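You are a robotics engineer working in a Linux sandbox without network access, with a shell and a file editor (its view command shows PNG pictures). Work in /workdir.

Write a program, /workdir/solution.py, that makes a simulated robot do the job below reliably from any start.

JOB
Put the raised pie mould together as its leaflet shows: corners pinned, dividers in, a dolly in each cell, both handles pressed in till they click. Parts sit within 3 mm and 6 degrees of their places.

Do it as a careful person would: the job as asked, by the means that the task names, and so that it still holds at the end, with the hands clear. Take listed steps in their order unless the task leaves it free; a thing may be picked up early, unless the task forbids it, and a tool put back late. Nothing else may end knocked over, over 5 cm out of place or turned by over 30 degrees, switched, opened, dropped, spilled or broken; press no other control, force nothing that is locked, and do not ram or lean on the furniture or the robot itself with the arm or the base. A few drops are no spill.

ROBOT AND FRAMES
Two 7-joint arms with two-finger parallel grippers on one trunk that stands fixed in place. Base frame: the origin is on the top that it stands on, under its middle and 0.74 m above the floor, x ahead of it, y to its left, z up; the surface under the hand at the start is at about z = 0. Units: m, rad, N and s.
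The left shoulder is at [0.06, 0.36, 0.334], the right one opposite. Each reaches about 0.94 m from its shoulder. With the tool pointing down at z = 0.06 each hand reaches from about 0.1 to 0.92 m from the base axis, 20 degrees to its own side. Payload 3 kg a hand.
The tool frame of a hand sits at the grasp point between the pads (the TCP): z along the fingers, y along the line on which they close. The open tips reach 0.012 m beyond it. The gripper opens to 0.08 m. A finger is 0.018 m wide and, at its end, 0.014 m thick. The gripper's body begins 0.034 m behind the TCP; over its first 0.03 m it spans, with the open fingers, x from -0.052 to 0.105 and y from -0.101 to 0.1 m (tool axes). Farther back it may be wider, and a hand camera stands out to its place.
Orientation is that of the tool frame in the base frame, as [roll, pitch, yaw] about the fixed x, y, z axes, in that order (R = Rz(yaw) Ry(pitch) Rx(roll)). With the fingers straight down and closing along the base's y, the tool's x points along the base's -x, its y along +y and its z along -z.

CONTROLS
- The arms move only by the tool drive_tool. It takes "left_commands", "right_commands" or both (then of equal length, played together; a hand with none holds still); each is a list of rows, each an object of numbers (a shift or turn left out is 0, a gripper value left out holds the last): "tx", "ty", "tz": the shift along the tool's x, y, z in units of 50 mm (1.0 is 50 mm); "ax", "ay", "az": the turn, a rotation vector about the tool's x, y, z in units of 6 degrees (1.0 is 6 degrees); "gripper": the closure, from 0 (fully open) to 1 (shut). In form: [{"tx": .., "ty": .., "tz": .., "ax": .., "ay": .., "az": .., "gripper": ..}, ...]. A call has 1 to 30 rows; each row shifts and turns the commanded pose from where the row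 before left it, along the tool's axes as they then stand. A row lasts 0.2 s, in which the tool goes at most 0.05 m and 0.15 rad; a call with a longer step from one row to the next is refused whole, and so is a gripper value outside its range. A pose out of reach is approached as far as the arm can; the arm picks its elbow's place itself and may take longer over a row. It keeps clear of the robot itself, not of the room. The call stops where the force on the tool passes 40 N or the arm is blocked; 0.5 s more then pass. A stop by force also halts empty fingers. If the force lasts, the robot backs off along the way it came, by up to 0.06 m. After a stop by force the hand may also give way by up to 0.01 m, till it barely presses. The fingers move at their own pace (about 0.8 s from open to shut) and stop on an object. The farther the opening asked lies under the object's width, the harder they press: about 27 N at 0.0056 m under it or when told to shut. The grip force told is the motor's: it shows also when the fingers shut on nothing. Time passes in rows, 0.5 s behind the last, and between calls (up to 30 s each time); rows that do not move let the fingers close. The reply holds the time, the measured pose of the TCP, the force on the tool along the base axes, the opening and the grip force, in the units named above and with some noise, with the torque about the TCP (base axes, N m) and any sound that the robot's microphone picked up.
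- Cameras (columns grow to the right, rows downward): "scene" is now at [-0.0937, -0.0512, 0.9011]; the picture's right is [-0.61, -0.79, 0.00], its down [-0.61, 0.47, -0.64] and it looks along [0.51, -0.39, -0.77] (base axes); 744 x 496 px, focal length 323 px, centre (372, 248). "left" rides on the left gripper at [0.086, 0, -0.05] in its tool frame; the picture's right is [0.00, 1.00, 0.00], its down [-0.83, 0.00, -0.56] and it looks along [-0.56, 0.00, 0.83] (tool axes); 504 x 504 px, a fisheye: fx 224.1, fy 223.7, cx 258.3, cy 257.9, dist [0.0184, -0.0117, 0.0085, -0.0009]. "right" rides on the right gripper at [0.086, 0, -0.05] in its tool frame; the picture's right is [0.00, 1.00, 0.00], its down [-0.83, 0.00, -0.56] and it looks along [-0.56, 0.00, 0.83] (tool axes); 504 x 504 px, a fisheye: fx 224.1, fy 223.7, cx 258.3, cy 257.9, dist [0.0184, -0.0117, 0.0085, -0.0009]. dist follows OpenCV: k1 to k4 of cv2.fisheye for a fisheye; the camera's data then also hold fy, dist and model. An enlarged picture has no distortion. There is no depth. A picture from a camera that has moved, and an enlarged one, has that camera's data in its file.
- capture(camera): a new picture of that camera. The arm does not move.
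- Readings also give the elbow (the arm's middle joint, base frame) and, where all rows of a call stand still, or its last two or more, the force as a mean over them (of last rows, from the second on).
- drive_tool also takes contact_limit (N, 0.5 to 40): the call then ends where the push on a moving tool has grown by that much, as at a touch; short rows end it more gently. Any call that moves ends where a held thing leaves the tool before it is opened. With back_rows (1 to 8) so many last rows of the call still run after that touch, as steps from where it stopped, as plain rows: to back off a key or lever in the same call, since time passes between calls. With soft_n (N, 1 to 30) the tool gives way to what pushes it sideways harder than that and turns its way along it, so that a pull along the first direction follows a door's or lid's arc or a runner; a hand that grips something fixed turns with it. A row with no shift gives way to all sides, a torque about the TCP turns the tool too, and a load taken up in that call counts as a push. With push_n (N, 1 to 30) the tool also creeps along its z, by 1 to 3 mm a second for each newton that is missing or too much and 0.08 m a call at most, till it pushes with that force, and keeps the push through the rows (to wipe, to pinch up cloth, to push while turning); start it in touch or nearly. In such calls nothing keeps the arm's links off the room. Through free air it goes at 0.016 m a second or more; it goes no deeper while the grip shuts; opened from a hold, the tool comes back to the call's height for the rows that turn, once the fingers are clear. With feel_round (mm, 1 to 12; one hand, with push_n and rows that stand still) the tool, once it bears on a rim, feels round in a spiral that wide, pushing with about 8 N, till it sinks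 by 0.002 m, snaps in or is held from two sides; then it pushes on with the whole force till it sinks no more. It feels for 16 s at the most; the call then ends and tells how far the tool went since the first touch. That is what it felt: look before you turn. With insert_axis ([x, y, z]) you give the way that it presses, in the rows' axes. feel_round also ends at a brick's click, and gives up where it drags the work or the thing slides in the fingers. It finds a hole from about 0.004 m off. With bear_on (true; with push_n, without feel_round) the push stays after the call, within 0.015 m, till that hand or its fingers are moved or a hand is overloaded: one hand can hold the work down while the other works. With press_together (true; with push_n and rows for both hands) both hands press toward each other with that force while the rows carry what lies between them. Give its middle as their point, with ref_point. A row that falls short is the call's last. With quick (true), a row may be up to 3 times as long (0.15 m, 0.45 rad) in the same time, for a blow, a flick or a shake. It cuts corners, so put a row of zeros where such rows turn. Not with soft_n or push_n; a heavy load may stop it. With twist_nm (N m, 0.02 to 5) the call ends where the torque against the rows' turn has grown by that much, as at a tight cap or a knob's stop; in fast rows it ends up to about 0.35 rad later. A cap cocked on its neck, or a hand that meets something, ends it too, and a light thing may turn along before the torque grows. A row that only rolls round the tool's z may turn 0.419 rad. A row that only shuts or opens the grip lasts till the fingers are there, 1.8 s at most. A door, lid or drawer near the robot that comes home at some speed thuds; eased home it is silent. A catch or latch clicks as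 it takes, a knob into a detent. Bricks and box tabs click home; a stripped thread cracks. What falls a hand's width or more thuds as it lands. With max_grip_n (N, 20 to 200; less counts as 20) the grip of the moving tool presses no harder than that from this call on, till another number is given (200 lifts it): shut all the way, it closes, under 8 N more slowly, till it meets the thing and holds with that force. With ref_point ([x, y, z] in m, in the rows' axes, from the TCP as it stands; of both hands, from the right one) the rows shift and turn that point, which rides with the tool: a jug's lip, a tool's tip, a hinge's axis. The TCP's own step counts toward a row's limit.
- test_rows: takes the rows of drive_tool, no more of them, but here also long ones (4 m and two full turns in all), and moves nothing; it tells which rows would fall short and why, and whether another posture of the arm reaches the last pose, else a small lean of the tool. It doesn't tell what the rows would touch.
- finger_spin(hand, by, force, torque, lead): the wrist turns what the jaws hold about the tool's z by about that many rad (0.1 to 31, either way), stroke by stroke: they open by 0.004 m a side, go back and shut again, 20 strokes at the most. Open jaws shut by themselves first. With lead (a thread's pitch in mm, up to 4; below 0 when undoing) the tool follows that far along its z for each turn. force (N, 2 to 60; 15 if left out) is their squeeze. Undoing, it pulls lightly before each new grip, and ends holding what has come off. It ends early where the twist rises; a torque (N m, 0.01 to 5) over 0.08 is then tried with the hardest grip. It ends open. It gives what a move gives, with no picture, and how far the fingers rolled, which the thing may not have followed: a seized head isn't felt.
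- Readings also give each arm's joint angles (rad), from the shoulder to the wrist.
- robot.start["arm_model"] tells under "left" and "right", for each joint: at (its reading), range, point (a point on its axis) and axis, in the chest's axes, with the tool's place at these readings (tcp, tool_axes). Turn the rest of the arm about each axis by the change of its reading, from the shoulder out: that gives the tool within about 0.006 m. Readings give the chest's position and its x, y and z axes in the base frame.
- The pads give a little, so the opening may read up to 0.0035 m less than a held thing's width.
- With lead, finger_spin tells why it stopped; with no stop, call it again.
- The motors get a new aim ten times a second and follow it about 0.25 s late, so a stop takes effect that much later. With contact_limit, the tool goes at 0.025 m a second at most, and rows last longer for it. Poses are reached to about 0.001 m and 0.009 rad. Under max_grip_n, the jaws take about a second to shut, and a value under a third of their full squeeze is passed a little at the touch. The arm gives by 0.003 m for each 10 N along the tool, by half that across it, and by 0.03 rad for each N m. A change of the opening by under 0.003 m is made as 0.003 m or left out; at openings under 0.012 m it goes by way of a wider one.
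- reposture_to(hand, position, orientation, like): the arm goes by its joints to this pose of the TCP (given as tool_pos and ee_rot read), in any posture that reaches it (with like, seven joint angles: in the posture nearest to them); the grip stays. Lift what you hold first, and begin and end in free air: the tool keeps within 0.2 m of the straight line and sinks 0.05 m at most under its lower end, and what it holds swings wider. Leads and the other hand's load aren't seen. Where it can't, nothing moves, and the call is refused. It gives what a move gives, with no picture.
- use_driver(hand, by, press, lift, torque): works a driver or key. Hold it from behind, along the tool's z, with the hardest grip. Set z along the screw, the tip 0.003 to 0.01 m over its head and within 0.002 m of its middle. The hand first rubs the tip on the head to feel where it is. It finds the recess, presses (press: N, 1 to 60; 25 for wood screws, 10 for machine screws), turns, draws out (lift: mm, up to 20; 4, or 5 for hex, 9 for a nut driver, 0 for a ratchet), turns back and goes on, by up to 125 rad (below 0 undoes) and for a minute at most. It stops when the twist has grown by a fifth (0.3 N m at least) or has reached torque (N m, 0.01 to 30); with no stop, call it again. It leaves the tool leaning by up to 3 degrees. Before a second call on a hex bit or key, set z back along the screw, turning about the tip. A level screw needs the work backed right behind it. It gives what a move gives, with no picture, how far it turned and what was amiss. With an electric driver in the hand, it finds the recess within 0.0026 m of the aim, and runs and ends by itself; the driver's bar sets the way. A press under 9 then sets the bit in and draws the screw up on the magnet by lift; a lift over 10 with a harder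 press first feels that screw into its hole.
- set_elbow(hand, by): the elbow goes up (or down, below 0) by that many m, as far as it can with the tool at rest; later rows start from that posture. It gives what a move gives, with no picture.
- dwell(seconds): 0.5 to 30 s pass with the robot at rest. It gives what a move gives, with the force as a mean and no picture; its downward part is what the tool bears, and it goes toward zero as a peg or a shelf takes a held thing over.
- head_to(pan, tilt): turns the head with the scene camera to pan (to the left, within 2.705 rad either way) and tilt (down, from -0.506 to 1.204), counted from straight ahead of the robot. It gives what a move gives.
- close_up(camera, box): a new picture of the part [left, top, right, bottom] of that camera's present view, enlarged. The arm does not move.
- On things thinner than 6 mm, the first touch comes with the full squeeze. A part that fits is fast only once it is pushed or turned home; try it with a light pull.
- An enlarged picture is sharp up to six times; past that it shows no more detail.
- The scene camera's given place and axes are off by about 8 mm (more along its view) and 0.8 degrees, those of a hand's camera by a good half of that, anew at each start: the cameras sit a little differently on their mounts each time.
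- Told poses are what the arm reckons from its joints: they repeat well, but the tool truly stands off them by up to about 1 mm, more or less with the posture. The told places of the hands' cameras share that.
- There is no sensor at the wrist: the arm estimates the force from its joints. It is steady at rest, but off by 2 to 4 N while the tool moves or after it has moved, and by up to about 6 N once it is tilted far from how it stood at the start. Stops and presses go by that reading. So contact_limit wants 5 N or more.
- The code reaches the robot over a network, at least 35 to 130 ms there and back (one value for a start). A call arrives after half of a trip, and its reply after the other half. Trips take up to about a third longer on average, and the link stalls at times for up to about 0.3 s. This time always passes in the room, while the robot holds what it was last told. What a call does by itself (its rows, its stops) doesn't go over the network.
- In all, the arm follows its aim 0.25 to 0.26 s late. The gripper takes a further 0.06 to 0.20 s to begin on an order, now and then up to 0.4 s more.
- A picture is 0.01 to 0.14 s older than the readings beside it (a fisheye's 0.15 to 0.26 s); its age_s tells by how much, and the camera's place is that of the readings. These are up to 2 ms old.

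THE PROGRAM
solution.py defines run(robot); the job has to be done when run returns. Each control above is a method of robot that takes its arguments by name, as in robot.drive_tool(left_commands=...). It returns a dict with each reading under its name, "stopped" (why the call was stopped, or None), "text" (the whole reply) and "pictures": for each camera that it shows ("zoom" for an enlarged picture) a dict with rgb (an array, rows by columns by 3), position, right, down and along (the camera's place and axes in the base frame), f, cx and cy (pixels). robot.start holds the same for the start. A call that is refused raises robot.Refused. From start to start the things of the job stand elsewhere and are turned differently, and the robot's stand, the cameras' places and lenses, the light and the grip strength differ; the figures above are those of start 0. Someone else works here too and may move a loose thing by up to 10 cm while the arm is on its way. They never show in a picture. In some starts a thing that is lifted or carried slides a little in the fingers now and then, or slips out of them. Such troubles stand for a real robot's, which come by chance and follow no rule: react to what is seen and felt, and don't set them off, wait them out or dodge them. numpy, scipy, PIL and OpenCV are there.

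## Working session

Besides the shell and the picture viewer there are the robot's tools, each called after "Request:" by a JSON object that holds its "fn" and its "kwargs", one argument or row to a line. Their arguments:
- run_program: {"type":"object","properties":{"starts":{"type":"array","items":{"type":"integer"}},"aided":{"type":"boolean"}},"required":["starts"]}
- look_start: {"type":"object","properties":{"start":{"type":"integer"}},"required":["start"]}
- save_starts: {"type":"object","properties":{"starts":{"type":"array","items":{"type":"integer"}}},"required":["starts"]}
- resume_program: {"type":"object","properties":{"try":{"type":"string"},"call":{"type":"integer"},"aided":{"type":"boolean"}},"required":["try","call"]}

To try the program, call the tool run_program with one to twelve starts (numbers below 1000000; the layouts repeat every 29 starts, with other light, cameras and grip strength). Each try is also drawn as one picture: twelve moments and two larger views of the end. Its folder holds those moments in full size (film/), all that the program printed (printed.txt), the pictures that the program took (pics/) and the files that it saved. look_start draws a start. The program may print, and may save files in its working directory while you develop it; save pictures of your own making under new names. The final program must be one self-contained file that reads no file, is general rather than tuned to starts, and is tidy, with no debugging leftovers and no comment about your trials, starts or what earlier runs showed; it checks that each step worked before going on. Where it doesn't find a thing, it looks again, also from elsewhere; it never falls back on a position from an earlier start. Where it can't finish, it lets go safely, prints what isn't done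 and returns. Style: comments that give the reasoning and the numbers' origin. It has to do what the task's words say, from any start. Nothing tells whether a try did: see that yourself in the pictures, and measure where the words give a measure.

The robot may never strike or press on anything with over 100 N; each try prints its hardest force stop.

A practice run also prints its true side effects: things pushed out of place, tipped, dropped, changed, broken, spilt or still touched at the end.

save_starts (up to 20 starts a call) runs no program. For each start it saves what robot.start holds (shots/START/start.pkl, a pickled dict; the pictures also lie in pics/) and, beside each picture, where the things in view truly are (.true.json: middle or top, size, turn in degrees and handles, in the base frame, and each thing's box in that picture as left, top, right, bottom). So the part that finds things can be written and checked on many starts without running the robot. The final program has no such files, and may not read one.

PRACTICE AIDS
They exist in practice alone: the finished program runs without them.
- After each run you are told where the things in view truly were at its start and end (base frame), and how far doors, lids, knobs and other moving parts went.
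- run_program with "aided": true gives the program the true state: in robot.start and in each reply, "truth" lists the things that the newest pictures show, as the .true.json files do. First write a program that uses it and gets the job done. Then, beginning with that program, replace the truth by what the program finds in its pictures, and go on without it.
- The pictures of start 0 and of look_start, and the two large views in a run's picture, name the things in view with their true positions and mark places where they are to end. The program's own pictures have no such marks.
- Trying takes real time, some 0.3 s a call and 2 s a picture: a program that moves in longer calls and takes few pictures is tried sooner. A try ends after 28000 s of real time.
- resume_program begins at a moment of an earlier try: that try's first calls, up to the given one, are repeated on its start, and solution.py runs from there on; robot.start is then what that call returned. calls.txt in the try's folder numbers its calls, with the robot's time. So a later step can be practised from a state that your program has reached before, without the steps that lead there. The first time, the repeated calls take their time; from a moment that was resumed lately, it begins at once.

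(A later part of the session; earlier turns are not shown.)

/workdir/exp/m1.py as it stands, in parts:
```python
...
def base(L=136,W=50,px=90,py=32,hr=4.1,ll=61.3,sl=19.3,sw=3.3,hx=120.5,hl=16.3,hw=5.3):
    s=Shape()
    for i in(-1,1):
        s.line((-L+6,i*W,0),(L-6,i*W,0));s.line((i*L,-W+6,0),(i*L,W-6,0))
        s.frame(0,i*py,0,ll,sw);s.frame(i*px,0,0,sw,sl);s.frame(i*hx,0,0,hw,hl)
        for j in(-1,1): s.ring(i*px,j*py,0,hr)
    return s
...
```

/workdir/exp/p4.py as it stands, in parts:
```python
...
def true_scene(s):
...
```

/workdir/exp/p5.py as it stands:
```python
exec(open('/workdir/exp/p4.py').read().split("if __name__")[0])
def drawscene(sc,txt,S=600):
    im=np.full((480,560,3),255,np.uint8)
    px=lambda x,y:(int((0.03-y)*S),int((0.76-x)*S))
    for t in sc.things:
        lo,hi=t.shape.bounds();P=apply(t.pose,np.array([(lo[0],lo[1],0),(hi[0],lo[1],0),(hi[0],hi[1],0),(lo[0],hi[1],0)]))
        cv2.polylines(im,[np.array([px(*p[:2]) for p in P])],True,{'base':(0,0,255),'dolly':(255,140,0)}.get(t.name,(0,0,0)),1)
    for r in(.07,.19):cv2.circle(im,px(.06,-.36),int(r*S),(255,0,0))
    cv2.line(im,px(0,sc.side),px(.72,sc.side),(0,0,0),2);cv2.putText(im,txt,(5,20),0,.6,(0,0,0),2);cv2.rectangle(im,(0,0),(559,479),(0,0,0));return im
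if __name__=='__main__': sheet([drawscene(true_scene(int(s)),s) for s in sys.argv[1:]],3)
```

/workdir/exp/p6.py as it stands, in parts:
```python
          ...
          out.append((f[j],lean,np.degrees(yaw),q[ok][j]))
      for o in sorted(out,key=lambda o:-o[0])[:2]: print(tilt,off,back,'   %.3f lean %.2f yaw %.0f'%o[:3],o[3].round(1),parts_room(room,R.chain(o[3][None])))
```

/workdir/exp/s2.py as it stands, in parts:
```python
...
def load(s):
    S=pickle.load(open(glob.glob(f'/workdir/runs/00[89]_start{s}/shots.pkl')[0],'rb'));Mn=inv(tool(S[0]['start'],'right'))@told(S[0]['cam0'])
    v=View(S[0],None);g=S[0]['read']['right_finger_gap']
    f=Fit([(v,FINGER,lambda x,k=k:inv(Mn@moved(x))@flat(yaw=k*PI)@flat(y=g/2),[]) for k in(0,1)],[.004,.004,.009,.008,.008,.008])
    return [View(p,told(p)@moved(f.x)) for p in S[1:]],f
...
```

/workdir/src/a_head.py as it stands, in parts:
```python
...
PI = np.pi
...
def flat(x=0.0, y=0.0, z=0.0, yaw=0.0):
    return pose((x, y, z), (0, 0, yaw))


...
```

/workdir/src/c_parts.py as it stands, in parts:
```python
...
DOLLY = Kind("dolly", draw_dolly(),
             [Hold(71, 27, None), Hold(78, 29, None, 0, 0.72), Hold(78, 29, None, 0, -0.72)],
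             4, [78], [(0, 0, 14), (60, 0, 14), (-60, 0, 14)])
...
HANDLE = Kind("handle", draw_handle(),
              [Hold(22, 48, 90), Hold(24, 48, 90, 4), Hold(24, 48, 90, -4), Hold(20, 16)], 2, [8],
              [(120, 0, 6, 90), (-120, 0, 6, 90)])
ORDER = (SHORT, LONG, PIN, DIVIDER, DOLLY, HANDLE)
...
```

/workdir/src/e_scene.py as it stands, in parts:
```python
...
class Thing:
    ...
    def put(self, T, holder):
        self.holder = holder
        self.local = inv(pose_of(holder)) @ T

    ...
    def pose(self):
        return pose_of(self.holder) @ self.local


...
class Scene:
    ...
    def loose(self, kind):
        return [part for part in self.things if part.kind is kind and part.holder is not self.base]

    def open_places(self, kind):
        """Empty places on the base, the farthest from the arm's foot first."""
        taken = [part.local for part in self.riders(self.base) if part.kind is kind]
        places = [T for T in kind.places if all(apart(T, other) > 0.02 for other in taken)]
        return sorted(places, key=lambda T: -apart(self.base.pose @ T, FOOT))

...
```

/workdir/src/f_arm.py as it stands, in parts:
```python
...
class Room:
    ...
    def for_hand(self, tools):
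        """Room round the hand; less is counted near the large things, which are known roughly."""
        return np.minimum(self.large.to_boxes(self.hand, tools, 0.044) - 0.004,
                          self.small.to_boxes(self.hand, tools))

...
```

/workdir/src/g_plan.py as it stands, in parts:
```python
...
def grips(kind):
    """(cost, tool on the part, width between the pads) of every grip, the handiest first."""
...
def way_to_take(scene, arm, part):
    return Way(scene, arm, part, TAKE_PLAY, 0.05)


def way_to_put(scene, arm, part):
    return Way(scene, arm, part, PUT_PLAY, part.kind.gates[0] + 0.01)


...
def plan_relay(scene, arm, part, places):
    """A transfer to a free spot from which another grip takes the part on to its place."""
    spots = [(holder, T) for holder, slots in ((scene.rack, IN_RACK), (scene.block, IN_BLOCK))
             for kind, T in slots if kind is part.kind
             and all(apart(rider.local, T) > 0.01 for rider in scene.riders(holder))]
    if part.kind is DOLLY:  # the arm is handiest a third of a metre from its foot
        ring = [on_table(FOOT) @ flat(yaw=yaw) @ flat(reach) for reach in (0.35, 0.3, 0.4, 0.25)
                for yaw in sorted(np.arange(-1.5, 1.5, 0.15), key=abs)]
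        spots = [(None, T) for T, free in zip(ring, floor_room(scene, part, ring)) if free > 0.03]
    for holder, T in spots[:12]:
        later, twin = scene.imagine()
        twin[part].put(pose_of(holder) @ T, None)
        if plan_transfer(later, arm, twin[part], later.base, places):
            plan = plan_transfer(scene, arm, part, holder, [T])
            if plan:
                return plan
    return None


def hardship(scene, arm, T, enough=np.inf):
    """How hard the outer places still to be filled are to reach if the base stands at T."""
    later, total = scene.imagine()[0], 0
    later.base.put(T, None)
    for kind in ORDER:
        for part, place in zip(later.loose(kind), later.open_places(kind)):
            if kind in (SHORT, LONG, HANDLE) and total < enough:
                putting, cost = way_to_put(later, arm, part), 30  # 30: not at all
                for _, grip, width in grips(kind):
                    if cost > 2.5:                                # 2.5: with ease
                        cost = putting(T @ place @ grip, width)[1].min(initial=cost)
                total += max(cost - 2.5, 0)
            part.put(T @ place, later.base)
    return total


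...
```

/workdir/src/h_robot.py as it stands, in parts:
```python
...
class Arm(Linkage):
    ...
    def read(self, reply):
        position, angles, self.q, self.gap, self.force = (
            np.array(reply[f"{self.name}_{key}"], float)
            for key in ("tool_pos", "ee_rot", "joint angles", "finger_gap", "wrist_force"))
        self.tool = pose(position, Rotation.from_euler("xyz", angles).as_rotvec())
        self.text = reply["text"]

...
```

```bash
cd /workdir && export OMP_NUM_THREADS=1 && cat > exp/p7.py <<'E'
exec(open('/workdir/exp/p5.py').read().split("if __name__=='__main__': sheet")[0])
sc=true_scene(9);sc.base.put(sc.base.pose@flat(-.075)@flat(-.015,0,0,.3),None)
for k in ORDER[:5]:
    for p,T in zip(sc.loose(k),k.places): p.put(sc.base.pose@T,sc.base)
for part in sc.loose(HANDLE):
  tk,pt=way_to_take(sc,R,part),way_to_put(sc,R,part);print(part.pose[:2,3])
  for e,g,w in grips(HANDLE):
    a=tk(part.pose@g,w)[1].min(initial=99);b=[min(pt(sc.base.pose@P@flat(yaw=y)@g,w)[1].min(initial=99) for y in(0,PI)) for P in sc.open_places(HANDLE)]
    if min(b)<99: print(w,'lean %.2f'%np.arcsin(g[2,0]),g[:3,3],'%.1f'%a,np.round(b,1),tk.rooms[w].for_hand((part.pose@g)[None]))
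E
python exp/p7.py | tail -32
```

```text
[ 0.381 -0.505]
0.048 lean 0.30 [0.    0.    0.034] 99.0 [ 0.7 99. ] [0.]
0.048 lean 0.30 [0.    0.    0.034] 99.0 [ 0.7 99. ] [0.]
0.048 lean 0.30 [0.    0.004 0.036] 99.0 [ 0.4 99. ] [0.]
0.048 lean 0.30 [-0.    -0.004  0.036] 99.0 [ 0.4 99. ] [0.]
0.048 lean 0.30 [-0.    -0.004  0.036] 99.0 [ 0.8 99. ] [0.]
0.048 lean 0.30 [0.    0.004 0.036] 99.0 [ 0.8 99. ] [0.]
0.048 lean -0.10 [0.    0.004 0.035] 99.0 [99.   2.5] [0.]
0.048 lean -0.10 [-0.    -0.004  0.035] 99.0 [99.   2.5] [0.]
0.048 lean 0.45 [0.    0.004 0.037] 99.0 [ 1.7 99. ] [0.]
0.048 lean 0.45 [-0.    -0.004  0.037] 99.0 [ 1.7 99. ] [0.]
[ 0.382 -0.587]
0.048 lean 0.30 [0.    0.    0.034] 99.0 [ 0.7 99. ] [-0.]
0.048 lean 0.30 [0.    0.    0.034] 99.0 [ 0.7 99. ] [-0.]
0.048 lean 0.30 [0.    0.004 0.036] 99.0 [ 0.4 99. ] [-0.]
0.048 lean 0.30 [-0.    -0.004  0.036] 99.0 [ 0.4 99. ] [-0.]
0.048 lean 0.30 [-0.    -0.004  0.036] 99.0 [ 0.8 99. ] [-0.]
0.048 lean 0.30 [0.    0.004 0.036] 99.0 [ 0.8 99. ] [-0.]
0.048 lean -0.10 [0.    0.004 0.035] 99.0 [99.   2.5] [-0.]
0.048 lean -0.10 [-0.    -0.004  0.035] 99.0 [99.   2.5] [-0.]
0.048 lean 0.45 [0.    0.004 0.037] 99.0 [ 1.7 99. ] [-0.]
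0.048 lean 0.45 [-0.    -0.004  0.037] 99.0 [ 1.7 99. ] [-0.]
```

```bash
cd /workdir && export OMP_NUM_THREADS=1 && python - <<'E'
s=open('src/g_plan.py').read()
s=s.replace('''        for part, place in zip(later.loose(kind), later.open_places(kind)):
''','''        slots = [part.pose for part in later.loose(kind)]
        for part, place in zip(later.loose(kind), later.open_places(kind)):
''')
s=s.replace('''                putting, cost = way_to_put(later, arm, part), 30  # 30: not at all
                for _, grip, width in grips(kind):
                    if cost > 2.5:                                # 2.5: with ease
                        cost = putting(T @ place @ grip, width)[1].min(initial=cost)
                total += max(cost - 2.5, 0)
''','''                total += excess_strain(later, arm, part, slots, T @ place)
''')
s=s.replace('''def hardship(''','''def excess_strain(scene, arm, part, slots, place):
    """0 if a part goes from one of the slots to a place with ease, up to 30 if not at all."""
    taking, putting, least = way_to_take(scene, arm, part), way_to_put(scene, arm, part), 30
    for _, grip, width in grips(part.kind):
        cost = putting(place @ grip, width)[1].min(initial=99) - 2.5
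        if cost < least:
            direct = any(len(taking(slot @ grip, width)[1]) for slot in slots)
            least = min(least, cost + (0 if direct else 8))
        if least <= 0:
            return 0
    return least


def hardship(''')
s=s.replace("    if part.kind is DOLLY:  # the arm is handiest a third of a metre from its foot\n","    if part.kind in (DOLLY, HANDLE):  # these stand on the bare table, best well off the foot\n")
s=s.replace("        spots = [(None, T) for T, free","        spots += [(None, T) for T, free")
open('src/g_plan.py','w').write(s)
E
(timeout 570 python exp/p4.py 9 12 > /tmp/a.txt 2>&1 &  timeout 570 python exp/p4.py 19 4 > /tmp/b.txt 2>&1; wait); sort -n /tmp/a.txt /tmp/b.txt; grep -n "heard\|leaves" -r runs/01*/printed.txt runs/01*/log.txt | head -3 | cut -c1-300; sed -n 1,12p runs/010_start4/calls.txt | cut -c1-200; python - <<'E'
import pickle,numpy as np
np.set_printoptions(precision=2,suppress=True,linewidth=200)
for s in range(0,29,2):
    d=pickle.load(open(f'/workdir/shots/{s}/start.pkl','rb'))
    print(s,*[np.array(d[k]) for k in('left_tool_pos','left_joint angles','right_tool_pos','right_joint angles')])
E
```

```text
 4  | 1 1 | 0 1 | 1 1 1 2 | 1 1 | 1 3 3 | 2 2 21s
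 9  | 2 T[-60.   0.]-0.00(1) 6 | 1 T[ -15. -120.]-0.00(1) 1 | 1 1 2 2 | 1 2 | 2 1 4 | 2 R1 6 57s
12  | 1 4 | 1 T[-0. -0.]0.30(0) 1 | 1 1 1 2 | 2 4 | 2 1 1 | 2 R1 5 49s
19  | 1 T[30.  0.]-0.00(0) 8 | 2 T[ 15. -15.]-0.00(1) 2 | 1 1 2 2 | 2 4 | 3 2 | 2 8 51s
runs/013_start4/log.txt:18:[0] 15 [ 374.7 -319.9   40.4] 35.59999999999999 [-1.9  7.  20.6] ['right_wrist_torque: [-0.59, -0.22, 0.0]', 'heard: snap']
1 2.0 s reposture_to
2 3.7 s reposture_to
3 4.9 s drive_tool
4 6.3 s reposture_to
5 6.4 s close_up
6 6.5 s capture
7 8.2 s reposture_to
8 8.3 s capture
9 10.8 s reposture_to
10 10.8 s capture
11 21.0 s reposture_to
12 21.1 s close_up
0 [ 0.56 -0.05  0.34] [ 0.63  0.3   0.07  1.66 -0.02  1.19  0.71] [ 0.07 -0.78  0.3 ] [-1.55 -0.35 -0.    2.53 -0.    0.96 -1.55]
2 [ 0.48 -0.04  0.3 ] [ 0.67  0.12  0.09  2.   -0.01  1.02  0.76] [ 0.07 -0.67  0.3 ] [-1.62 -0.76  0.07  2.82  0.06  1.08 -1.6 ]
4 [ 0.61 -0.04  0.27] [ 0.56  0.46  0.07  1.6  -0.04  1.08  0.65] [ 0.38 -0.44  0.29] [-0.26 -0.67  0.02  2.81  0.02  1.   -0.25]
6 [ 0.55 -0.08  0.29] [ 0.61  0.37  0.13  1.66 -0.05  1.11  0.76] [ 0.44 -0.48  0.26] [-0.32 -0.36  0.02  2.65  0.01  0.85 -0.31]
8 [ 0.55 -0.09  0.3 ] [ 0.66  0.39  0.1   1.63 -0.04  1.13  0.77] [ 0.16 -0.65  0.3 ] [-0.58 -0.92 -0.64  2.79 -0.53  1.21 -0.8 ]
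10 [ 0.55 -0.1   0.28] [ 0.21  0.51  0.66  1.61 -0.34  1.14  0.95] [ 0.34 -0.49  0.27] [ 0.   -0.77 -0.45  2.88 -0.36  1.02 -0.13]
12 [ 0.56 -0.06  0.26] [-0.03  0.54  0.87  1.72 -0.46  1.09  0.99] [ 0.07 -0.78  0.32] [-1.54 -0.37 -0.01  2.5  -0.01  1.   -1.54]
14 [ 0.56 -0.07  0.33] [ 0.6   0.33  0.13  1.62 -0.05  1.19  0.74] [ 0.34 -0.41  0.32] [ 0.06 -0.89 -0.23  2.85 -0.19  1.18 -0.01]
16 [ 0.56 -0.06  0.26] [-0.03  0.55  0.87  1.73 -0.46  1.09  0.99] [ 0.07 -0.78  0.28] [-1.56 -0.31  0.01  2.56  0.    0.89 -1.55]
18 [ 0.55 -0.01  0.26] [ 0.58  0.27  0.07  1.89 -0.02  0.98  0.67] [ 0.4  -0.45  0.28] [-0.29 -0.56  0.02  2.75  0.01  0.95 -0.28]
20 [ 0.55 -0.09  0.29] [ 0.7   0.39  0.04  1.64 -0.02  1.11  0.74] [ 0.38 -0.56  0.29] [-0.58 -0.49  0.03  2.68  0.02  0.95 -0.57]
22 [ 0.59 -0.04  0.33] [ 0.57  0.35  0.08  1.6  -0.03  1.19  0.66] [ 0.3  -0.46  0.34] [ 0.09 -1.07 -0.41  2.83 -0.36  1.36 -0.03]
24 [ 0.55 -0.08  0.34] [ 0.67  0.32  0.07  1.61 -0.02  1.21  0.74] [ 0.38 -0.46  0.3 ] [-0.32 -0.65  0.02  2.76  0.02  1.03 -0.3 ]
26 [ 0.56 -0.07  0.32] [ 0.65  0.34  0.07  1.63 -0.03  1.17  0.73] [ 0.42 -0.49  0.28] [-0.36 -0.46  0.02  2.69  0.01  0.91 -0.35]
28 [ 0.56 -0.05  0.3 ] [ 0.58  0.33  0.13  1.71 -0.04  1.11  0.72] [ 0.47 -0.49  0.27] [-0.32 -0.28  0.02  2.54  0.01  0.88 -0.3 ]
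```

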